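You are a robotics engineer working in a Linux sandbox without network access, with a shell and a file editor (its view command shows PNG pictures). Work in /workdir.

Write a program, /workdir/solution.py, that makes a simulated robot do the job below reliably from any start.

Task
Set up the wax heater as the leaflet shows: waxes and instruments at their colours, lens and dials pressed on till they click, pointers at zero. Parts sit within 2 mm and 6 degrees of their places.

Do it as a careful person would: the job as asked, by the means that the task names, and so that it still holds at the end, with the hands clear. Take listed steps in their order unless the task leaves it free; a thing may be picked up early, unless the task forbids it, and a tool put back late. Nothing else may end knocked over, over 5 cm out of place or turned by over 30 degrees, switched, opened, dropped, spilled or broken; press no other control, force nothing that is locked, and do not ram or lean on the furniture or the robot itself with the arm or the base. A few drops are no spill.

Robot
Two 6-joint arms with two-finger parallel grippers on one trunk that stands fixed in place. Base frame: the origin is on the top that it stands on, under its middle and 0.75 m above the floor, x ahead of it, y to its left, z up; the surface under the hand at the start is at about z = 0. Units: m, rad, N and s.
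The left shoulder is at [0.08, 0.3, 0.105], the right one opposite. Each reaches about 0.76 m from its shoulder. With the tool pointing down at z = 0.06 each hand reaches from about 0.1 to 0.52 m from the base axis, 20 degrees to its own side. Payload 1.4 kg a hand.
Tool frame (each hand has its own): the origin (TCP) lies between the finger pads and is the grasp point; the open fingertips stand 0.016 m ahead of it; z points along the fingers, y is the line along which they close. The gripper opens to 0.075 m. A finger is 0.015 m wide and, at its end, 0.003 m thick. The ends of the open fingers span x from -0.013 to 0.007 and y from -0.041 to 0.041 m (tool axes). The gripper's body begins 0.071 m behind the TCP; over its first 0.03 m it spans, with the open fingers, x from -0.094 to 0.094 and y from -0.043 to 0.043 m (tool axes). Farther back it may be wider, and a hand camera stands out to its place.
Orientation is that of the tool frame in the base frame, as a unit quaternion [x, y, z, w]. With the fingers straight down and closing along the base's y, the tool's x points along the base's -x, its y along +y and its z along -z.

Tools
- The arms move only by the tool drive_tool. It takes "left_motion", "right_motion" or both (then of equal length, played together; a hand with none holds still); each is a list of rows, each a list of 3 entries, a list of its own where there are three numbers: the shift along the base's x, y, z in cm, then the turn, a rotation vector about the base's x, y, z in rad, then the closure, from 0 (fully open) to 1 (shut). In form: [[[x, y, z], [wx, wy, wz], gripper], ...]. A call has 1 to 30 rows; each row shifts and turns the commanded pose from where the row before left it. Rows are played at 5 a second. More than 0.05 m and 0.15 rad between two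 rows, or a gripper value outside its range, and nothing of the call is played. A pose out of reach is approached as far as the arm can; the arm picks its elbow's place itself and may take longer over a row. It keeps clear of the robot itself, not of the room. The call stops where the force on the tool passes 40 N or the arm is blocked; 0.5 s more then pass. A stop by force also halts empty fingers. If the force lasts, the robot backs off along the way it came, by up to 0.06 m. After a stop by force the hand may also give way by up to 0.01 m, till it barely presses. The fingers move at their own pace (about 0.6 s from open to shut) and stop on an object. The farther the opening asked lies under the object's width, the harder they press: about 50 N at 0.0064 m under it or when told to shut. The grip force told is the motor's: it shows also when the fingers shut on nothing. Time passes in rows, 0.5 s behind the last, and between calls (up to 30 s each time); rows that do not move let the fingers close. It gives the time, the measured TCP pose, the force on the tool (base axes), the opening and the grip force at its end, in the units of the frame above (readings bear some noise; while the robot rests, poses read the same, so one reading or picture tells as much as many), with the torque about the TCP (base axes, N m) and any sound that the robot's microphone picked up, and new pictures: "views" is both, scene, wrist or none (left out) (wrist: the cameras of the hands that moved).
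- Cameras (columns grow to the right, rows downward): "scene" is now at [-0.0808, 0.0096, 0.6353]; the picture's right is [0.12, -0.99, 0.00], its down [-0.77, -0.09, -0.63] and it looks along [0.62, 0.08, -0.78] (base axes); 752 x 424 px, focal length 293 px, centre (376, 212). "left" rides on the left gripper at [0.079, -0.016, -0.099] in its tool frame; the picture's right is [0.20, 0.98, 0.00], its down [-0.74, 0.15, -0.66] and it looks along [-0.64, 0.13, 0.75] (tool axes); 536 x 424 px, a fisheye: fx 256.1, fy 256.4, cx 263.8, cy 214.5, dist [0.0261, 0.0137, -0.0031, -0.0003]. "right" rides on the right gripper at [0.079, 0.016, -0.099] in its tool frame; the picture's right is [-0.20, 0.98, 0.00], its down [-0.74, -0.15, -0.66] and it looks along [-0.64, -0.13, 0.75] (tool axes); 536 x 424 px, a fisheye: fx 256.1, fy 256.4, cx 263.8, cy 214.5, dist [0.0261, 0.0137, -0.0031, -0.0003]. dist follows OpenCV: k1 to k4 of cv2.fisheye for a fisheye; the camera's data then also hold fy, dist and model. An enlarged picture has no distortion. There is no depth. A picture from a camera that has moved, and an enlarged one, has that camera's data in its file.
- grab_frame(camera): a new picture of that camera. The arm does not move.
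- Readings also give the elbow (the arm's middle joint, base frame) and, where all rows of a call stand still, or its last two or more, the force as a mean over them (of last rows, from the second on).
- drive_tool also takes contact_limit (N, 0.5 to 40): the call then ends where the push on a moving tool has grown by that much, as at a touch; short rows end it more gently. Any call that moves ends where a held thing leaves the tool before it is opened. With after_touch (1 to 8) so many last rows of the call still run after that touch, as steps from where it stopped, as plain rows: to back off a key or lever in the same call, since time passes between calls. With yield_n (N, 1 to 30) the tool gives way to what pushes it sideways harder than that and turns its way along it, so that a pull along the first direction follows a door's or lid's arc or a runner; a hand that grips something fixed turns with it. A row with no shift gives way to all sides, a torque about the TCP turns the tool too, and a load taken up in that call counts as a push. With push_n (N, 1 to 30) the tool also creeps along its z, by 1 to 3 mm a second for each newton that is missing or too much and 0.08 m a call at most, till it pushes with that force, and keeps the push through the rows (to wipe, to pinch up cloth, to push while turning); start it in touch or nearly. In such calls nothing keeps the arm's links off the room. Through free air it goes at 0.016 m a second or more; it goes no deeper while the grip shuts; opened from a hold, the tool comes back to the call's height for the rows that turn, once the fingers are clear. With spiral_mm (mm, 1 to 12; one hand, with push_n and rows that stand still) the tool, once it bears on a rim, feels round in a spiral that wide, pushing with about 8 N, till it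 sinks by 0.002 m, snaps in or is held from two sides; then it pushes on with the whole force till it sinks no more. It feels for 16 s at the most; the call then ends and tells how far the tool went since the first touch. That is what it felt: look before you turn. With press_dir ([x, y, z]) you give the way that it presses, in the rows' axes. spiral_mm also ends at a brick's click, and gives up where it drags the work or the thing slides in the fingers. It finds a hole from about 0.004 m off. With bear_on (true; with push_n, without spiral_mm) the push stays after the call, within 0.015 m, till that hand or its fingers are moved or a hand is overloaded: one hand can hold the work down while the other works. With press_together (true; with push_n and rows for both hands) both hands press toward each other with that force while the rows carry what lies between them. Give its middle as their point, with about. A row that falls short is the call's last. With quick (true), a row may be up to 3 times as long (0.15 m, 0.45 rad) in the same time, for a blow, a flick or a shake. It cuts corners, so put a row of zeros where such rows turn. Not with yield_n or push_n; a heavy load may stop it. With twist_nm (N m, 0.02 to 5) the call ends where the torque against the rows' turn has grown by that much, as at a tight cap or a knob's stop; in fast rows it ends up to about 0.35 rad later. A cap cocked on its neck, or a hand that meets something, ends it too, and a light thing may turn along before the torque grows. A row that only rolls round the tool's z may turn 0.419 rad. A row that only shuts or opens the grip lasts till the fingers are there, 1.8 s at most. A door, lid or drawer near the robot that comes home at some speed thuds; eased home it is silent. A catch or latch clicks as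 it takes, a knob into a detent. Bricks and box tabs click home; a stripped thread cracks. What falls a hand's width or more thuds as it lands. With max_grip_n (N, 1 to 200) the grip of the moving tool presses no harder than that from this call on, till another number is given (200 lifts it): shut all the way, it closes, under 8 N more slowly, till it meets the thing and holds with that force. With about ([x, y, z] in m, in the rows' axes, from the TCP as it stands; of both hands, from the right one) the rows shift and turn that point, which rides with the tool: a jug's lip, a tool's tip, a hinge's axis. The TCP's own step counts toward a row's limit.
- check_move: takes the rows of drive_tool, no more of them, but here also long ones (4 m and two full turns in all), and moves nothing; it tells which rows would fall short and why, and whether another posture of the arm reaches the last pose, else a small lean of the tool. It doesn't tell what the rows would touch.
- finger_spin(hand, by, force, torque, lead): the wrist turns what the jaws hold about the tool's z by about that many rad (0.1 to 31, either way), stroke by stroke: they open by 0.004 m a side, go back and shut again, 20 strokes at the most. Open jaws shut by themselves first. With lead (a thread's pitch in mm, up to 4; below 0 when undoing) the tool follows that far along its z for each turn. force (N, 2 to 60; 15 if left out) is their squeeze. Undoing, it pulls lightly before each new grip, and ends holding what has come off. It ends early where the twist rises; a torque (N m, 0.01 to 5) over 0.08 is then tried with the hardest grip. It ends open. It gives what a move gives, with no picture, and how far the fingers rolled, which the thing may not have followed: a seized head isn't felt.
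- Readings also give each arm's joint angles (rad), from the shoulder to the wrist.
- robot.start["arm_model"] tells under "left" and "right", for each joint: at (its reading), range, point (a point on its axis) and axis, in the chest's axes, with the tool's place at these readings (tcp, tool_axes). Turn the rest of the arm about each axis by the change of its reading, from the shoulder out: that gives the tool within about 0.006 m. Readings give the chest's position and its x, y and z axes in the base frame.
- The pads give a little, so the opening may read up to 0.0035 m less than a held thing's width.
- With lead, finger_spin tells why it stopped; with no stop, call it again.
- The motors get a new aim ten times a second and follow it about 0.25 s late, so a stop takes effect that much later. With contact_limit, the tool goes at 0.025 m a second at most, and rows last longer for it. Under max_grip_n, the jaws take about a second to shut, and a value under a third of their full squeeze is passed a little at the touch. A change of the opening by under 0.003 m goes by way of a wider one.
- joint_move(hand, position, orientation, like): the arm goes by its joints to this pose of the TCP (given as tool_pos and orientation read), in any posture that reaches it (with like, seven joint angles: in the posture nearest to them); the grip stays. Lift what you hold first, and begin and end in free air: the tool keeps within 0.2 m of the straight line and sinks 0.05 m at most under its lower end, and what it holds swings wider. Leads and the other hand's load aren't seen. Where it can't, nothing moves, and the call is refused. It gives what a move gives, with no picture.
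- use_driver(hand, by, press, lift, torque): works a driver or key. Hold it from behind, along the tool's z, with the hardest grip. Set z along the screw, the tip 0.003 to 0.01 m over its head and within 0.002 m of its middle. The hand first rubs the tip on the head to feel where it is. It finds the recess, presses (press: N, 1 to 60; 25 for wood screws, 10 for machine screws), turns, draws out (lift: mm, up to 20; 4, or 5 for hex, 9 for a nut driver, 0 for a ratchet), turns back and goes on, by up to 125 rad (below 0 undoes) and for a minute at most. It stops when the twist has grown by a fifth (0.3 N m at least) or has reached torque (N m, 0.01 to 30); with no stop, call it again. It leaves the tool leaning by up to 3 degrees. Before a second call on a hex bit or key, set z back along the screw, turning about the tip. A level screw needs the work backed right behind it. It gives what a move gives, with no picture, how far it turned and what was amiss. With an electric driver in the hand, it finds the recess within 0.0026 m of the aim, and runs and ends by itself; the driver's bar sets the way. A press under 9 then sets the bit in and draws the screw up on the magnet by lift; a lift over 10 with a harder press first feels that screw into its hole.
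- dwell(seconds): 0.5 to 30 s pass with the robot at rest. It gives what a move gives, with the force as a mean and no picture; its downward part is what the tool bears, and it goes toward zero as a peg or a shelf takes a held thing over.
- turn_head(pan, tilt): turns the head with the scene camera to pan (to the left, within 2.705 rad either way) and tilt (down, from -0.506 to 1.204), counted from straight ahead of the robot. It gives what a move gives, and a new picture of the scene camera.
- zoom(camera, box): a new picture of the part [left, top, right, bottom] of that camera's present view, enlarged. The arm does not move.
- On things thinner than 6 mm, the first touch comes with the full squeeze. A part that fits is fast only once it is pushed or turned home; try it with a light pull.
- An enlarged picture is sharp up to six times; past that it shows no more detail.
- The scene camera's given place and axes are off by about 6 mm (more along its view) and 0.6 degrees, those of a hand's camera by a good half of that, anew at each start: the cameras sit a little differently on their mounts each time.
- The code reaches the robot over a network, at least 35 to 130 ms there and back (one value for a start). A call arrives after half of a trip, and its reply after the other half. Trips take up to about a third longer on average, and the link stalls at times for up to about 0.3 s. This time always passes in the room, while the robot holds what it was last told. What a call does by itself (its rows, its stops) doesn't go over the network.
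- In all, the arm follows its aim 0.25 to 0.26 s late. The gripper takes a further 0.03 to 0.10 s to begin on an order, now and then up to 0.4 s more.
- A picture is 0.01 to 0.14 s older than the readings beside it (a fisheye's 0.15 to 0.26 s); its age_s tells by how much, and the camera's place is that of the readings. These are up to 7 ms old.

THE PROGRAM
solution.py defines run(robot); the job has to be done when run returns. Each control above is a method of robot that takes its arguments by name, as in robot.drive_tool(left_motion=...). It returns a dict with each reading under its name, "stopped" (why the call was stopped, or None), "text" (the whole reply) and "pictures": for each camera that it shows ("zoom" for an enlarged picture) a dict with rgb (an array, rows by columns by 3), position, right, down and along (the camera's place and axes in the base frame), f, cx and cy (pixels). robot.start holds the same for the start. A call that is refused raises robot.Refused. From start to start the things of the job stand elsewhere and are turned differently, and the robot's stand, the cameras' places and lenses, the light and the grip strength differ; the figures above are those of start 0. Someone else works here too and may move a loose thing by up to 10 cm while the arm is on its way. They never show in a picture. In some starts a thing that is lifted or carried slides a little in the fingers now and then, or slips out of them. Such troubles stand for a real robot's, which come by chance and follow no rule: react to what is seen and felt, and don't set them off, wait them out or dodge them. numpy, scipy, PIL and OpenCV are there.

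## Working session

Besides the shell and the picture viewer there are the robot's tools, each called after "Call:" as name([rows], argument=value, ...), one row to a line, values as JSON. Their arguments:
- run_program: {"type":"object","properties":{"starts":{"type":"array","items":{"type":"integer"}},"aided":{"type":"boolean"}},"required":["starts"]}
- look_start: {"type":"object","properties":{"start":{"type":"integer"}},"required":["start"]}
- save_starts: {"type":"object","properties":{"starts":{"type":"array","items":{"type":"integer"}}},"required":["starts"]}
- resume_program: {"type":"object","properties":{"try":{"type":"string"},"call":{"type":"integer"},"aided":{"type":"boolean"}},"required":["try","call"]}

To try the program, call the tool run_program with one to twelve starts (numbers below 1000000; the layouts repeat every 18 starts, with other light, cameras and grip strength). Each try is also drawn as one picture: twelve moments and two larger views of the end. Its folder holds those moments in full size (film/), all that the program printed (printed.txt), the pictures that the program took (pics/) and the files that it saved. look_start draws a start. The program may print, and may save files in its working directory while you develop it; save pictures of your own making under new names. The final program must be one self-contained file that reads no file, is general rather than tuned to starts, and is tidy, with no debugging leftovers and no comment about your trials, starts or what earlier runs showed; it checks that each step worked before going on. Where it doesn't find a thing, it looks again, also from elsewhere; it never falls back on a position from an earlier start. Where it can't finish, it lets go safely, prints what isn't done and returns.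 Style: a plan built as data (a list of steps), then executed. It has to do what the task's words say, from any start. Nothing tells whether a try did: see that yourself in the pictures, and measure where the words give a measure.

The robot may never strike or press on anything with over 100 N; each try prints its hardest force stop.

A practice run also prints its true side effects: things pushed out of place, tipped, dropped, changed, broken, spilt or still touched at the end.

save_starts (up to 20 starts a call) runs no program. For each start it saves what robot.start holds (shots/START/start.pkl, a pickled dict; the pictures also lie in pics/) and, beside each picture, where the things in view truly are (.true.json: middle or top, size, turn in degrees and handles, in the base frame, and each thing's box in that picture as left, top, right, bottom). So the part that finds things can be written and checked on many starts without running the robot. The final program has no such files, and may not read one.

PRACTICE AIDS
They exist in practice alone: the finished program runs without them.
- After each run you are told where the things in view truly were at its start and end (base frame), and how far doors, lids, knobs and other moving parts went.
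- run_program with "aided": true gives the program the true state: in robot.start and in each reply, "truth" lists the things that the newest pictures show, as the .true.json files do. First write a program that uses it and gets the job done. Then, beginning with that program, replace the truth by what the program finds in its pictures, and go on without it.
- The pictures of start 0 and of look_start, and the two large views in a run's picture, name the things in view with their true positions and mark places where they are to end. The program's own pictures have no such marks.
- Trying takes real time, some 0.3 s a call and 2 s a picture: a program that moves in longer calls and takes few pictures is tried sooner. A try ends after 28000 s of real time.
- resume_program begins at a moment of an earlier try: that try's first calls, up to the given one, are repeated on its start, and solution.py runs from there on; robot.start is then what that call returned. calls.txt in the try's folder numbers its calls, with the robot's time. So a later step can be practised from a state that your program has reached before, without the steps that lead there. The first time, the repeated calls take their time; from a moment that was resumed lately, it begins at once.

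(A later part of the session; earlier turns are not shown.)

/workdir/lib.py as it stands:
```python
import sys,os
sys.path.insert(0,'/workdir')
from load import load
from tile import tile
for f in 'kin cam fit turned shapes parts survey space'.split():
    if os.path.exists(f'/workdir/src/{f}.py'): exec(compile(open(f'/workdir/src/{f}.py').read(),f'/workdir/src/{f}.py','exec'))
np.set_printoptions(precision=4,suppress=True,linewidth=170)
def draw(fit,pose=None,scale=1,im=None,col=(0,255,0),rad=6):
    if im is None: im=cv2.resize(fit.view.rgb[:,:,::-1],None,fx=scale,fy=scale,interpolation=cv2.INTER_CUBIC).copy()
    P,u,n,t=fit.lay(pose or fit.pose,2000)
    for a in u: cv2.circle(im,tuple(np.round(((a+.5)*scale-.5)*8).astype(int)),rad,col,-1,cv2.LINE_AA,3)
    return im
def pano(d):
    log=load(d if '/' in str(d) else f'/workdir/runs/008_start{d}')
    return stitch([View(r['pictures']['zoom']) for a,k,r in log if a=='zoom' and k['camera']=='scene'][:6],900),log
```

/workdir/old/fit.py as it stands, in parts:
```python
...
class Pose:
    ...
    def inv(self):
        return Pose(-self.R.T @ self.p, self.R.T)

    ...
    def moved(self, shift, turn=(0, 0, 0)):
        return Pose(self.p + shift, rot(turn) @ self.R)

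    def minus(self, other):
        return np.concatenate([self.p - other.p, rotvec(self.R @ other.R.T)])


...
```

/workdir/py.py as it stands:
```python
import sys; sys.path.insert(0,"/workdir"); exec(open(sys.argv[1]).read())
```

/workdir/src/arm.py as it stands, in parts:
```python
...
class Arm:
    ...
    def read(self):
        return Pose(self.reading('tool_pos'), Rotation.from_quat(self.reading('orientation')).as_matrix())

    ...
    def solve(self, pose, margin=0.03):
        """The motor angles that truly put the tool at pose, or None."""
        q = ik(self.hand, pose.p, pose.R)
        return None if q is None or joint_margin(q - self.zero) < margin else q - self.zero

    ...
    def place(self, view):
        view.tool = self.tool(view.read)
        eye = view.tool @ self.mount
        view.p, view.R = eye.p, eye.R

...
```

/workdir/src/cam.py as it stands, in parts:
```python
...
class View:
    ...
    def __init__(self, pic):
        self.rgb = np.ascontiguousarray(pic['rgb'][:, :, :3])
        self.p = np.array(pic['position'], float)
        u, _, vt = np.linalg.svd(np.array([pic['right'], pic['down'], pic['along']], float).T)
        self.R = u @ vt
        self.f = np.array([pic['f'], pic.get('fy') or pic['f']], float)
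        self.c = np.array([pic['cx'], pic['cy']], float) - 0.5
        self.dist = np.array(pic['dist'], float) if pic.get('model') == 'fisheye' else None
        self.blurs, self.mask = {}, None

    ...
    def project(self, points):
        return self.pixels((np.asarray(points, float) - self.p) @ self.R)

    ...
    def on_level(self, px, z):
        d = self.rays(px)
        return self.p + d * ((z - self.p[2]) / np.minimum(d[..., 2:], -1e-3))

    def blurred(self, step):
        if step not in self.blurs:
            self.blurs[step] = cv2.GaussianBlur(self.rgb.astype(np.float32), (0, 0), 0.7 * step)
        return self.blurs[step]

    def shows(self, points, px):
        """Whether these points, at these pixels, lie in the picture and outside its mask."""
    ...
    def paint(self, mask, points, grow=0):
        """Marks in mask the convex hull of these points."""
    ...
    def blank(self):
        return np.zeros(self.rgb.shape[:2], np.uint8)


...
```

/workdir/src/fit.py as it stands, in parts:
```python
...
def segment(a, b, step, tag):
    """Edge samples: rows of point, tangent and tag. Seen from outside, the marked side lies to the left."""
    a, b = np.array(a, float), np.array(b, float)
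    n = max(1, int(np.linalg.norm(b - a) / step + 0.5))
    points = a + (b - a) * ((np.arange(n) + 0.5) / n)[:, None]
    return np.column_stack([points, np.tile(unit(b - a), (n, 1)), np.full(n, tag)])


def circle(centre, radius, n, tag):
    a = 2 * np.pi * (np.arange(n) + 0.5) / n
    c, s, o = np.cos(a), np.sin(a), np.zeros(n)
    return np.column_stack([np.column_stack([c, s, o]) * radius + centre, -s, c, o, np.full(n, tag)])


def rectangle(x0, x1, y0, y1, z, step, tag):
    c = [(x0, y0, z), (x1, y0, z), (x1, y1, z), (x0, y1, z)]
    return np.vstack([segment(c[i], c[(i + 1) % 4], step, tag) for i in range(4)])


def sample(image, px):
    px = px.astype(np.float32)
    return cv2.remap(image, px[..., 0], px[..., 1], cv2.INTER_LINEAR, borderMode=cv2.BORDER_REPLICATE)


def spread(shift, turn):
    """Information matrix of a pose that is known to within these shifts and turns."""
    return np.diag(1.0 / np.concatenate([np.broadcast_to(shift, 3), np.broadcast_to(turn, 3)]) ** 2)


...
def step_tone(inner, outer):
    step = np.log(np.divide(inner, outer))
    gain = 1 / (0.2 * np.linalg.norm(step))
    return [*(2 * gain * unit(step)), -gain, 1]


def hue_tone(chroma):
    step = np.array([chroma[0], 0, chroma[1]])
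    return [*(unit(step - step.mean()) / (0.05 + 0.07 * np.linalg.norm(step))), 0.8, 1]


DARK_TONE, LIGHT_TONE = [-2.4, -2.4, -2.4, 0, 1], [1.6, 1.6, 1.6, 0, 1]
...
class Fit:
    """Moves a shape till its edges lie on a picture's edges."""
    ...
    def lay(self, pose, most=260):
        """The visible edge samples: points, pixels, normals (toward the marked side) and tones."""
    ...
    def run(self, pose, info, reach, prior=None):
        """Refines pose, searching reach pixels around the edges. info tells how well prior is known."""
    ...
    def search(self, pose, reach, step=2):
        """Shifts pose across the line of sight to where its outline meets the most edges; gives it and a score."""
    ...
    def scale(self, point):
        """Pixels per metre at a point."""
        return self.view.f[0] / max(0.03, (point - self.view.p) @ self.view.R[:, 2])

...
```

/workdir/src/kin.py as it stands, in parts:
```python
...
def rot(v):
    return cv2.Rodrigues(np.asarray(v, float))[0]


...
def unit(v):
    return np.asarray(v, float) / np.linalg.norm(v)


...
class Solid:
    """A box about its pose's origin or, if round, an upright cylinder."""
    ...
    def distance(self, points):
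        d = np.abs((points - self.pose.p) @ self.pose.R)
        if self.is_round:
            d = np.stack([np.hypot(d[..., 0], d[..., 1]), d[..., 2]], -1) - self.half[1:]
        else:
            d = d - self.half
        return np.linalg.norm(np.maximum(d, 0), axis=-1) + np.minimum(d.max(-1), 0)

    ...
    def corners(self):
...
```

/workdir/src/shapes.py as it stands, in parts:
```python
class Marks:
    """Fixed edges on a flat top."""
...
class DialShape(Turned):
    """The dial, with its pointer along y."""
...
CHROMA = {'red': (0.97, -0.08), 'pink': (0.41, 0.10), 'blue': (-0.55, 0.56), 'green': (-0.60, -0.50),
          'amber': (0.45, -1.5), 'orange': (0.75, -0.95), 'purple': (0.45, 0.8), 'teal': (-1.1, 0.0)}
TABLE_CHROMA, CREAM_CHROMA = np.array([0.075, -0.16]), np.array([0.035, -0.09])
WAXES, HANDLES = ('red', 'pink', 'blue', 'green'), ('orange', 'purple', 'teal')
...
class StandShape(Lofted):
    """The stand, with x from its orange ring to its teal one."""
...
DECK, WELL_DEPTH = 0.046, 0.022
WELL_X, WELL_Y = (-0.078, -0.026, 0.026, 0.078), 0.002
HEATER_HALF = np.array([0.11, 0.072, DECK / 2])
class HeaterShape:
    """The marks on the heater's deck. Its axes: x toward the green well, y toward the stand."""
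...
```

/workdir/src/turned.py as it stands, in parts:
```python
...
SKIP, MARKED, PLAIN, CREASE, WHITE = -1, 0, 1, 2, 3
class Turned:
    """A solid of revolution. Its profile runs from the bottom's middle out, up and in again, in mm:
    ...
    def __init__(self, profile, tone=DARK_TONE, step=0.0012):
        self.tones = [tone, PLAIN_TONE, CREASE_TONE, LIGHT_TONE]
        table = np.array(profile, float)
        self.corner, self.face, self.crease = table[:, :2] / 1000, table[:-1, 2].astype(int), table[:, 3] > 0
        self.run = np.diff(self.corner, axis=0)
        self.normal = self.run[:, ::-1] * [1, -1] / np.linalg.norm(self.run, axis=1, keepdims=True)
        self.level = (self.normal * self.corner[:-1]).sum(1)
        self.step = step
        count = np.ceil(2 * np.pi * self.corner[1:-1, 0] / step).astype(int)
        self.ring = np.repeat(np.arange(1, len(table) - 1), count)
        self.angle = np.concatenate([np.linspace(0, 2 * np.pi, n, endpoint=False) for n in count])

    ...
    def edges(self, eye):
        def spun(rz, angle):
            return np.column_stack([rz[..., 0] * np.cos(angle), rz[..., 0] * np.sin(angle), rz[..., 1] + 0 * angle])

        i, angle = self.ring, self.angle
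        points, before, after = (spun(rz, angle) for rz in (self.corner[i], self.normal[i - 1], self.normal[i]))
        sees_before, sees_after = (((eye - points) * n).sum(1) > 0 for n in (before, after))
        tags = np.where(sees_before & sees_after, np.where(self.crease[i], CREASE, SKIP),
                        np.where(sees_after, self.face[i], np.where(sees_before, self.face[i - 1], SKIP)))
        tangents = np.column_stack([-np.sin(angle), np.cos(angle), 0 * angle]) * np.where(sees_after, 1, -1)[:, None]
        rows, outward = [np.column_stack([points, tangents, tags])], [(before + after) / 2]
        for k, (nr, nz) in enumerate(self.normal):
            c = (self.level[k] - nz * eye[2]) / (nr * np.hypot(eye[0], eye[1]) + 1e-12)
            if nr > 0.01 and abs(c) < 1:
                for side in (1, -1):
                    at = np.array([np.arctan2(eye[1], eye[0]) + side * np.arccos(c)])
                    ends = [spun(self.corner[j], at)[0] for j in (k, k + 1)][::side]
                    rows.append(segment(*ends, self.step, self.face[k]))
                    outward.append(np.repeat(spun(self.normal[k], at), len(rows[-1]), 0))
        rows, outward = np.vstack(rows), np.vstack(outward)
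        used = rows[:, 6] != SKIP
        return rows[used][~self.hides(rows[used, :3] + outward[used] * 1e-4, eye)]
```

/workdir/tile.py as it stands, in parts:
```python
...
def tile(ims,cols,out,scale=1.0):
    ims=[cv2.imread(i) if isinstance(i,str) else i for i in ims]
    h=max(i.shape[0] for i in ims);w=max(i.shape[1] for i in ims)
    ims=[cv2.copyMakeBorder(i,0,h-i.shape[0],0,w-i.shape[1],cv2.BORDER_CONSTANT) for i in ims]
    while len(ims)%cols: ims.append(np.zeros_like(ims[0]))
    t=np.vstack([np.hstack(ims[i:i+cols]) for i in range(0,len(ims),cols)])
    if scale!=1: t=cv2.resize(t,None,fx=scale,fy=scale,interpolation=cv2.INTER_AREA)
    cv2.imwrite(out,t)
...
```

```bash
cd /workdir; sed -i 's/SECTIONS = .*/SECTIONS = ((-54, -65, 7.7, 3.5, 24.5), (-13, -31, 7.4, 0.8, 7.7), (14.8, -6, 6.5, 0, 3), (16, -4.5, 5.5, 0.1, 2))/' src/shapes.py
cat >> src/fit.py <<'EOF'

    def sighting(self, known, doubt):
        """Where the camera stood, with its information matrix, if the thing is at known to within doubt."""
        eye = known @ self.pose.inv @ Pose(self.view.p, self.view.R)
        info = self.info - self.info @ np.linalg.solve(self.info + doubt, self.info)
        lever = np.eye(6)
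        lever[:3, 3:] = np.cross(known.p - eye.p, np.eye(3))
        return eye, lever.T @ info @ lever
EOF
cat > src/parts.py <<'EOF'


# ---------------------------------------------------------------- the parts
MAT = 0.008


class Kind:
    """What is known of a kind of part. Its origin is the middle of its underside; sizes are in mm.
    bulk: stacked pieces (from, to, half length[, half width]); blot: the size of its patch of colour;
    rests: the turns about y, in degrees, in which it can lie."""

    def __init__(self, name, colour, shape, bulk, blot, rests, whole=None):
        self.name, self.colour, self.shape, self.whole = name, colour, shape, whole or shape
        self.blot, self.rests = blot / 1000, rests
        self.pieces = [Solid(Pose(Z * (a + b) / 2000), np.array([r[0], r[-1], (b - a) / 2]) / 1000, len(r) == 1)
                       for a, b, *r in bulk]
        self.hull = np.vstack([piece.corners() for piece in self.pieces])
        self.height = self.hull[:, 2].max()
        self.middle = Z * self.height * (0.65 if name == 'lid' else 0.5)
        self.is_round = self.pieces[0].is_round

    def solids(self, pose):
        return [Solid(pose @ piece.pose, piece.half, piece.is_round) for piece in self.pieces]

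    def resting(self, point, R, level):
        """The pose with these axes whose middle is over point and that just touches the level."""
        return Pose([*(point - R @ self.middle)[:2], level - (self.hull @ R[2]).min()], R)

    def attitudes(self, upright):
        """The ways in which it may stand, upright or nearly so, or else lie."""
        turns = [rot(Z * a) for a in np.arange(12 if self.is_round else 24) * np.pi / (6 if self.is_round else 12)]
        if not self.is_round:
            return turns if upright else [R @ rot(np.array(v) * np.pi / 2) for v in (X, Y, -Y, 2 * X) for R in turns]
        if upright:
            return [np.eye(3)] + [R @ rot(Y * 0.36) @ R.T for R in turns[::2] if self.name != 'instrument']
        if self.name == 'instrument':
            turns += [R @ rot(Z * np.pi / 12) for R in turns]
        return [R @ rot(Y * np.radians(a)) for a in self.rests[1:] for R in turns[:1 if a == 180 else None]]


def handle(colour, start):
    return Turned([(0, 0, SKIP, 0), (3.5, 0, start, 0), (4.5, 1, start, 0), (4.5, 26, MARKED, 0), (4.5, 71.5, MARKED, 0),
                   (2.7, 78, MARKED, 0), (0, 78, SKIP, 0)], hue_tone(CHROMA[colour]), 0.0008)


POT = Kind('pot', 'steel', Turned([(0, 0, PLAIN, 0), (16.5, 0, PLAIN, 0), (18, 1.5, CREASE, 0), (18, 38, PLAIN, 2), (16.3, 38, PLAIN, 2),
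                                   (16.3, 2, SKIP, 0), (0, 2, SKIP, 0)]), [(0, 38, 18)], 30, (0, 90, 180))
PLUGS = [Kind('plug', c, Turned([(0, 0, MARKED, 0), (12.4, 0, MARKED, 1), (13.5, 1.1, MARKED, 1), (13.5, 24.9, MARKED, 1), (12.4, 26, MARKED, 1),
                                 (0, 26, SKIP, 0)], hue_tone(CHROMA[c])), [(0, 26, 13.5)], 24, (0, 90)) for c in WAXES]
LID = Kind('lid', 'dark', Turned([(0, 0, SKIP, 0), (15.5, 0, SKIP, 0), (15.5, 5, SKIP, 0), (19.5, 5, PLAIN, 0), (19.5, 7.3, PLAIN, 0), (7, 9, MARKED, 3),
                                  (7, 22, MARKED, 1), (6, 23, MARKED, 1), (0, 23, SKIP, 0)]),
           [(0, 5, 15.5), (5, 9, 19.5), (9, 23, 7)], 14, (0, 129, 180))
LENS = Kind('lens', 'amber', Turned([(0, 0, MARKED, 0), (8, 0, MARKED, 0)]
                                    + [(8 * np.cos(a), 9.6 + 4.6 * np.sin(a), MARKED, 0) for a in np.linspace(0, np.pi / 2, 7)],
                                    hue_tone(CHROMA['amber']), 0.0007), [(0, 14.2, 8)], 14, (0, 90, 180))
DIAL = Kind('dial', 'dark', DialShape(), [(0, 16, 13)], 22, (0, 90, 180))
STAND = Kind('stand', 'dark', StandShape(), [(0, 30, 54, 11)], 30, (0, 90, 180, 270))
INSTRUMENTS = [Kind('instrument', c, handle(c, SKIP), [(0, 108, 4.5)], 10, (0, 90), handle(c, MARKED)) for c in HANDLES]
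STOCK = {STAND: 1, **{k: 1 for k in PLUGS + INSTRUMENTS}, LENS: 1, DIAL: 2, LID: 4, POT: 4}


class Part:
    def __init__(self, kind, pose, score=1.0):
        self.kind, self.pose, self.score = kind, pose, score

    @property
    def middle(self):
        return self.pose @ self.kind.middle

    def solids(self):
        return self.kind.solids(self.pose)
EOF
python3 - <<'EOF'
t=open('src/turned.py').read()
t=t.replace("""    radius, height, the tag of the face that begins there, and whether that corner shows as a crease.\"\"\"""","""    radius, height, the tag of the face that begins there, and how that corner shows between two
    visible faces (0 not, 1 faintly, 2 clearly, 3 as the foot of that face).\"\"\"""")
t=t.replace("self.corner, self.face, self.crease = table[:, :2] / 1000, table[:-1, 2].astype(int), table[:, 3] > 0","self.corner, self.face = table[:, :2] / 1000, table[:-1, 2].astype(int)\n        self.crease = np.array([SKIP, CREASE, PLAIN, MARKED])[table[:, 3].astype(int)]")
t=t.replace("np.where(self.crease[i], CREASE, SKIP),","self.crease[i],")
open('src/turned.py','w').write(t)
EOF
cat > src/survey.py <<'EOF'


# ---------------------------------------------------------------- finding things
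def chroma_of(rgb):
    log = np.log(rgb + 4.0)
    return log[..., ::2] - log[..., 1:2]


def heater_body(pose):
    return Solid(pose @ Pose(Z * DECK / 2), HEATER_HALF)


class Chart:
    """A view redrawn as a map of a level square, for finding patches of colour."""
    CELL = 0.002

    def __init__(self, view, level, centre=(0.36, 0.0), half=(0.38, 0.86)):
        self.view, self.level = view, level
        x, y = (np.arange(c - h, c + h, self.CELL) for c, h in zip(centre, half))
        self.points = np.dstack([*np.meshgrid(x, y, indexing='ij'), np.full((len(x), len(y)), level + 0.012)])
        self.px = view.project(self.points)
        self.free = view.shows(self.points, self.px)
        self.rgb = sample(view.blurred(1 if view.f[0] < 3000 * np.linalg.norm(view.p - [*centre, 0]) else 4), self.px)
        self.chroma = chroma_of(self.rgb) - view.cast
        usual = cv2.medianBlur(self.rgb.astype(np.uint8), 51)
        self.change = np.log(self.rgb + 8) - np.log(usual + 8.0)

    def cover(self, solids, grow=2):
        """Takes what these solids hide out of the search."""
        mask = self.view.blank()
        for solid in solids:
            self.view.paint(mask, solid.corners(), grow)
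        self.free &= sample(mask, self.px) == 0

    def patch(self, colour):
        """How much each cell looks like that colour."""
        if colour == 'steel':
            like = np.tanh(np.linalg.norm(self.change, axis=2) / 0.2) ** 2
        elif colour == 'dark':
            like = (self.change.mean(2) < -0.4) & (np.linalg.norm(self.chroma, axis=2) < 0.4)
        else:
            known = {**CHROMA, 'table': TABLE_CHROMA * 1.4, 'grey': (0, 0)}
            apart = {name: np.linalg.norm(self.chroma - c, axis=2) / (0.6 + np.linalg.norm(c)) for name, c in known.items()}
            like = apart[colour] <= np.minimum(np.min(list(apart.values()), 0) + 0.04, 0.4)
        return (like * self.free).astype(np.float32)

    def spots(self, colour, size, least, most):
        """The middles of the strongest patches of that colour and size."""
        heap = cv2.GaussianBlur(self.patch(colour), (0, 0), 0.4 * size / self.CELL)
        found = []
        while len(found) < most and heap.max() > least:
            i, j = np.unravel_index(heap.argmax(), heap.shape)
            found.append(self.points[i, j])
            cv2.circle(heap, (int(j), int(i)), int(1.1 * size / self.CELL), 0, -1)
        return found

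    def regions(self, mask, thinnest):
        """The points of each connected region of mask, the largest first."""
        n = int(thinnest / self.CELL) | 1
        count, labels, stats, _ = cv2.connectedComponentsWithStats(cv2.morphologyEx(mask.astype(np.uint8), cv2.MORPH_OPEN, np.ones((n, n))))
        return [self.points[labels == i] for i in 1 + np.argsort(-stats[1:, cv2.CC_STAT_AREA])[:4]]


def pointed(view, pose):
    """The dial's pose, turned about its axis to where the picture shows its pointer."""
    a = np.radians(np.arange(0, 360, 4))
    line = np.linspace(0.003, 0.0095, 6)[:, None, None] * np.column_stack([-np.sin(a), np.cos(a), 0 * a]) + Z * DIAL.height
    light = np.sort(sample(view.blurred(1), view.project(pose @ line)).mean(2), 0)[1:4].mean(0)
    return Pose(pose.p, pose.R @ rot(Z * a[np.argmax(light + np.roll(light, 1) + np.roll(light, -1))]))


def fit_part(view, kind, poses, reach, info, screens=(), keep=1, held=False):
    """The best fit of a part near any of these poses."""
    fit = Fit(view, kind.whole if held else kind.shape, screens).near(poses, reach, info, keep)
    if kind is DIAL:
        turned = copy.copy(fit).run(pointed(view, fit.pose), info, 5)
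        fit = max(fit, turned, key=lambda f: f.score)
    return fit


def purity(fit, kind):
    """The share of the fitted part's inside that has the part's colour."""
    view = fit.view
    P, u, n, tones = fit.lay(fit.pose)
    marked = (tones == fit.tones[MARKED]).all(1)
    if kind.colour == 'steel' or not marked.any():
        return float(kind.colour == 'steel')
    at = (u + n * 0.002 * fit.scale(fit.pose.p))[marked]
    inside = sample(view.blurred(1), at[None])[0]
    chroma = chroma_of(inside) - view.cast
    if kind.colour == 'dark':
        return float(((inside.mean(1) < 0.55 * np.percentile(view.rgb[::8, ::8], 80)) & (np.linalg.norm(chroma, axis=1) < 0.45)).mean())
    apart = {name: np.linalg.norm(chroma - c, axis=1) / (0.6 + np.linalg.norm(c)) for name, c in {**CHROMA, 'table': TABLE_CHROMA}.items()}
    return float((apart[kind.colour] <= np.min(list(apart.values()), 0) + 0.04).mean())


def find_at(view, kind, point, levels, screens, upright):
    """The best fit of a part that rests where the view shows point."""
    ray = unit(point - view.p)
    poses = []
    for R in kind.attitudes(upright):
        level = levels(point)
        middle = kind.resting(point, R, level) @ kind.middle
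        poses.append(kind.resting(view.p + ray * (middle[2] - view.p[2]) / ray[2], R, level))
    reach = 0.03 if kind.height > 0.1 or kind is STAND else 0.012 if kind is POT else 0.006
    fit = fit_part(view, kind, poses, reach, spread((0.01, 0.01, 0.003), 0.12), screens, 3)
    fit.score *= min(1.0, 0.3 + purity(fit, kind)) * min(1.0, 0.25 + fit.seen)
    return fit


def find_parts(chart, wanted, levels, screens, least=0.5):
    """Looks for so many parts of each kind: first standing ones, then, of those still missing, lying ones."""
    found = []
    for upright in (True, False):
        for kind in STOCK:
            missing = wanted.get(kind, 0) - sum(p.kind is kind and (p.score > 0.7 or upright) for p in found)
            if missing <= 0:
                continue
            spots = chart.spots(kind.colour, kind.blot, 0.2, 2 * missing + (8 if kind is POT else 3))
            fits = [find_at(chart.view, kind, point, levels, screens, upright) for point in spots]
            found += [Part(kind, f.pose, f.score - (0 if upright else 0.04)) for f in fits if f.score > least]
            found = distinct(found, wanted)
            chart.cover([s for p in found if p.kind is kind and p.score > 0.7 for s in p.solids()], 3)
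    return found


def distinct(parts, wanted):
    """The best of these finds that do not stand in one another's place."""
    kept = []
    for part in sorted(parts, key=lambda p: -p.score - 0.15 * (p.kind is STAND)):
        clash = any(min(s.distance(b.middle) for s in a.solids()) < 0.003 for other in kept for a, b in ((part, other), (other, part)))
        if not clash and sum(p.kind is part.kind for p in kept) < wanted.get(part.kind, 0):
            kept.append(part)
    return kept


def find_heater(view):
    """The heater, from pairs of its coloured wells or bars."""
    chart = Chart(view, DECK - 0.012)
    spots = [(x, p) for x, colour in zip(WELL_X, WAXES) for size in (0.03, 0.008) for p in chart.spots(colour, size, 0.2, 4)]
    poses = []
    for xa, a in spots:
        for xb, b in spots:
            if xb - xa > 0.1 and abs(np.linalg.norm(b - a) - (xb - xa)) < 0.008:
                R = rot(Z * np.arctan2(b[1] - a[1], b[0] - a[0]))
                poses += [Pose(a - R @ [xa, y, DECK], R) for y in (WELL_Y, -0.0285)]
    return Fit(view, HeaterShape()).near(poses, 0.008, spread(0.015, 0.04), 3) if poses else None


PLATES = Marks([segment(*[(x, s * y, 0.001) for x, y in ends][::s], 0.003, MARKED) for s in (1, -1)
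                for ends in (((0.0265, 0.255), (0.0265, 0.205)), ((0.032, 0.2), (0.088, 0.2)), ((0.0935, 0.205), (0.0935, 0.255)))], [DARK_TONE])


def true_eye(view, heater):
    """The scene camera's place, set right by the arms' base plates and by the heater standing flat."""
    given, origin = Pose(view.p, view.R), Pose(Z * 0)
    plates = Fit(view, PLATES).near([origin], 0.025, spread(0.015, 0.015))
    flat = Pose(heater.pose.p * [1, 1, 0], rot(Z * heading_of(heater.pose.R)))
    sightings = [(given, spread(0.007, 0.011)), heater.sighting(flat, spread((1, 1, 0.0005), (0.003, 0.003, 1)))]
    if plates.score > 0.5:
        sightings.append(plates.sighting(origin, spread(0.0005, 0.002)))
    step = np.linalg.solve(sum(info for _, info in sightings), sum(info @ eye.minus(given) for eye, info in sightings))
    return given.moved(step[:3], step[3:])


def heading_of(R):
    return np.arctan2(R[1, 0], R[0, 0])


def outline(points):
    return cv2.convexHull(points[:, :2].astype(np.float32))[:, 0]


def find_mats(chart, table):
    """The two square mats."""
    light = chart.rgb.mean(2) / np.median(chart.rgb.mean(2)[table])
    grey = (np.linalg.norm(chart.chroma - (-0.015, 0.025), axis=2) < 0.075) & (light > 0.4) & (light < 0.9) & chart.free
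    shape = Marks([rectangle(-0.13, 0.13, -0.13, 0.13, MAT, 0.006, 0)], [step_tone((118, 120, 124), (185, 172, 146))])
    mats = []
    for points in chart.regions(grey, 0.012):
        if len(points) * chart.CELL ** 2 > 0.025 and len(mats) < 2:
            centre, _, angle = cv2.minAreaRect(outline(points))
            poses = [Pose([*centre, 0], rot(Z * np.radians(angle + a))) for a in (-4, 0, 4)]
            pose = Fit(chart.view, shape).near(poses, 0.04, spread((0.02, 0.02, 1e-4), (1e-3, 1e-3, 0.1))).pose
            mats.append(Solid(pose, (0.13, 0.13, MAT)))
    return mats


def find_leaflet(chart, table):
    """The leaflet's board as a leaning slab, from its lower edge."""
    light = chart.rgb.mean(2) / np.median(chart.rgb.mean(2)[table])
    white = (np.linalg.norm(chart.chroma, axis=2) < 0.09) & (light > 0.8) & chart.free & (chart.points[..., 0] > 0.42)
    white = cv2.morphologyEx(white.astype(np.uint8), cv2.MORPH_CLOSE, np.ones((5, 5)))
    for points in chart.regions(white, 0.02)[:1]:
        points = chart.view.on_level(chart.view.project(points), 0.002)
        shape = Marks([segment((0, 0.21, 0.001), (0, -0.21, 0.001), 0.005, 0), segment((0, -0.21, 0), (0.035, -0.21, 0.1), 0.004, 0),
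                       segment((0.035, 0.21, 0.1), (0, 0.21, 0), 0.004, 0)], [[0.5, 1.5, 5, 0, 1]])
        poses = []
        for R in (rot(Z * a) for a in np.radians(np.arange(-20, 21, 2))):
            local = points @ R
            front = np.percentile(local[:, 0], 0.3)
            edge = local[local[:, 0] < front + 0.03, 1]
            poses.append(Pose(R @ [front, (edge.min() + edge.max()) / 2, 0], R))
        pose = Fit(chart.view, shape).near(poses, 0.03, spread((0.02, 0.03, 1e-4), (1e-3, 1e-3, 0.1)), 2).pose
        return pose
    return None
EOF
sed -i 's/self.blurs, self.mask = {}, None/self.blurs, self.mask, self.cast = {}, None, np.zeros(2)/' src/cam.py
cat > /tmp/a.py <<'EOF'
from lib import *
import time
ims=[]
for n in range(9):
    v,log=pano(n); tr=log[0][2]['truth']; t0=time.time()
    near=sample(v.blurred(4),v.project(np.array([[[x,y,0] for x in (0.0,0.04,0.08,0.12) for y in (-0.16,-0.12,0.12,0.16)]])))[0]
    v.cast=np.median(chroma_of(near),0)-TABLE_CHROMA
    H=find_heater(v); e=true_eye(v,H); T=[t for t in tr if t['name']=='wax heater'][0]; T=Pose([*T['centre'][:2],0],rot(Z*np.radians(T['yaw'])))
    pl=Fit(v,PLATES).near([Pose(Z*0)], 0.025, spread(0.015, 0.015))
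    Hp=e@Pose(v.p,v.R).inv@H.pose; v.p,v.R=e.p,e.R
    print(n,round(H.score,2),round(pl.score,2),np.round(H.pose.minus(T)*1000).astype(int),np.round(Hp.minus(T)*1000,1),round(time.time()-t0,1))
    if n in (0,3,6):
        im=draw(Fit(v,PLATES),Pose(Z*0)); c=v.project(np.array([0.06,0.22,0])).astype(int); ims.append(cv2.resize(im[c[1]-70:c[1]+70,c[0]-80:c[0]+60],None,fx=3,fy=3))
tile(ims,3,'/tmp/t.png')
EOF
python3 py.py /tmp/a.py
```

```text
0 0.93 0.65 [  8  -4   3  -8 -12   9] [-0.3  0.3  0.  -1.8  7.8  6.8] 1.4
1 0.94 0.78 [-1 -6  4  5 -1 -4] [ -3.6  -1.1  -0.  -24.5  15.1  -3.6] 1.5
2 0.95 0.65 [-3  0 -2 -3  0 -4] [ 0.3  0.4  0.1 -1.1  9.9  0.9] 1.3
3 0.95 0.65 [-6  3  7 -2 -1  0] [ 0.5 -0.4 -0.2  1.3  7.4 -1.3] 1.1
4 0.95 0.61 [-4 -4  0  1  1  2] [ 0.2 -0.2  0.2 -1.1 10.4 -0.7] 1.1
5 0.95 0.65 [-5 -8 10 -3 -1  5] [-0.2 -0.1  0.2 -0.6 10.7  7.5] 1.2
6 0.95 0.65 [ 3  5  2  1 -9  6] [-0.3  0.4  0.1 -0.   7.3 -0.8] 1.1
7 0.93 0.68 [ 1 -2  6 -7  1 -6] [-1.2  1.4  1.3  1.3 12.2 -4.6] 1.1
8 0.94 0.63 [ 6  4  1 -4  4  7] [  3.    4.2   2.4 -22.9  18.3  -1.8] 1.1
```

View /tmp/t.png

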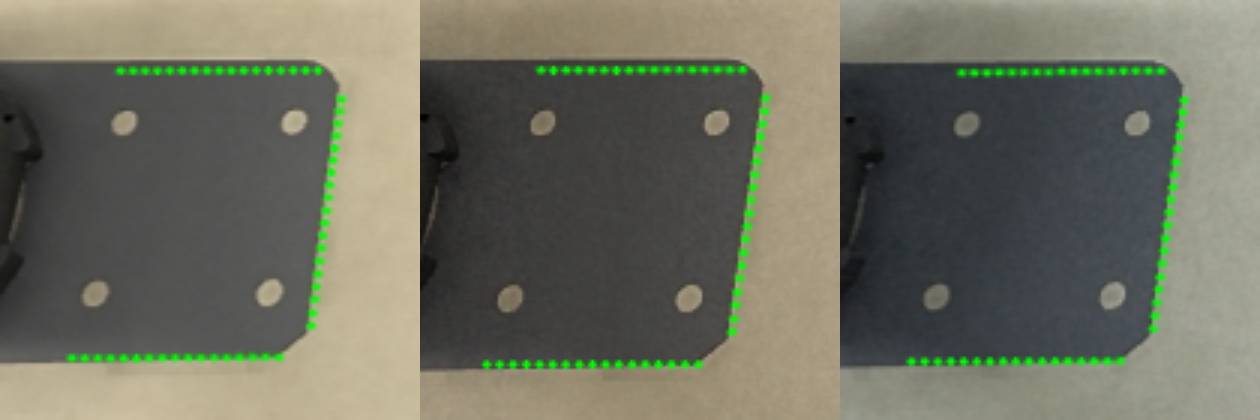

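```bash
cd /workdir; ls; wc -l src/*.py
```

```text
lab.py
lib.py
load.py
meas.py
mk.sh
mock.py
old
pics
py.py
runs
shots
solution.py
src
start0
tile.py
  158 src/arm.py
   91 src/cam.py
   22 src/dev.py
   31 src/e1.py
   57 src/e2.py
   79 src/e3.py
   45 src/e4.py
   23 src/e5.py
   34 src/eh.py
  148 src/fit.py
   51 src/heater.py
  137 src/kin.py
   71 src/parts.py
  112 src/shapes.py
  206 src/survey.py
   63 src/turned.py
 1328 total
```

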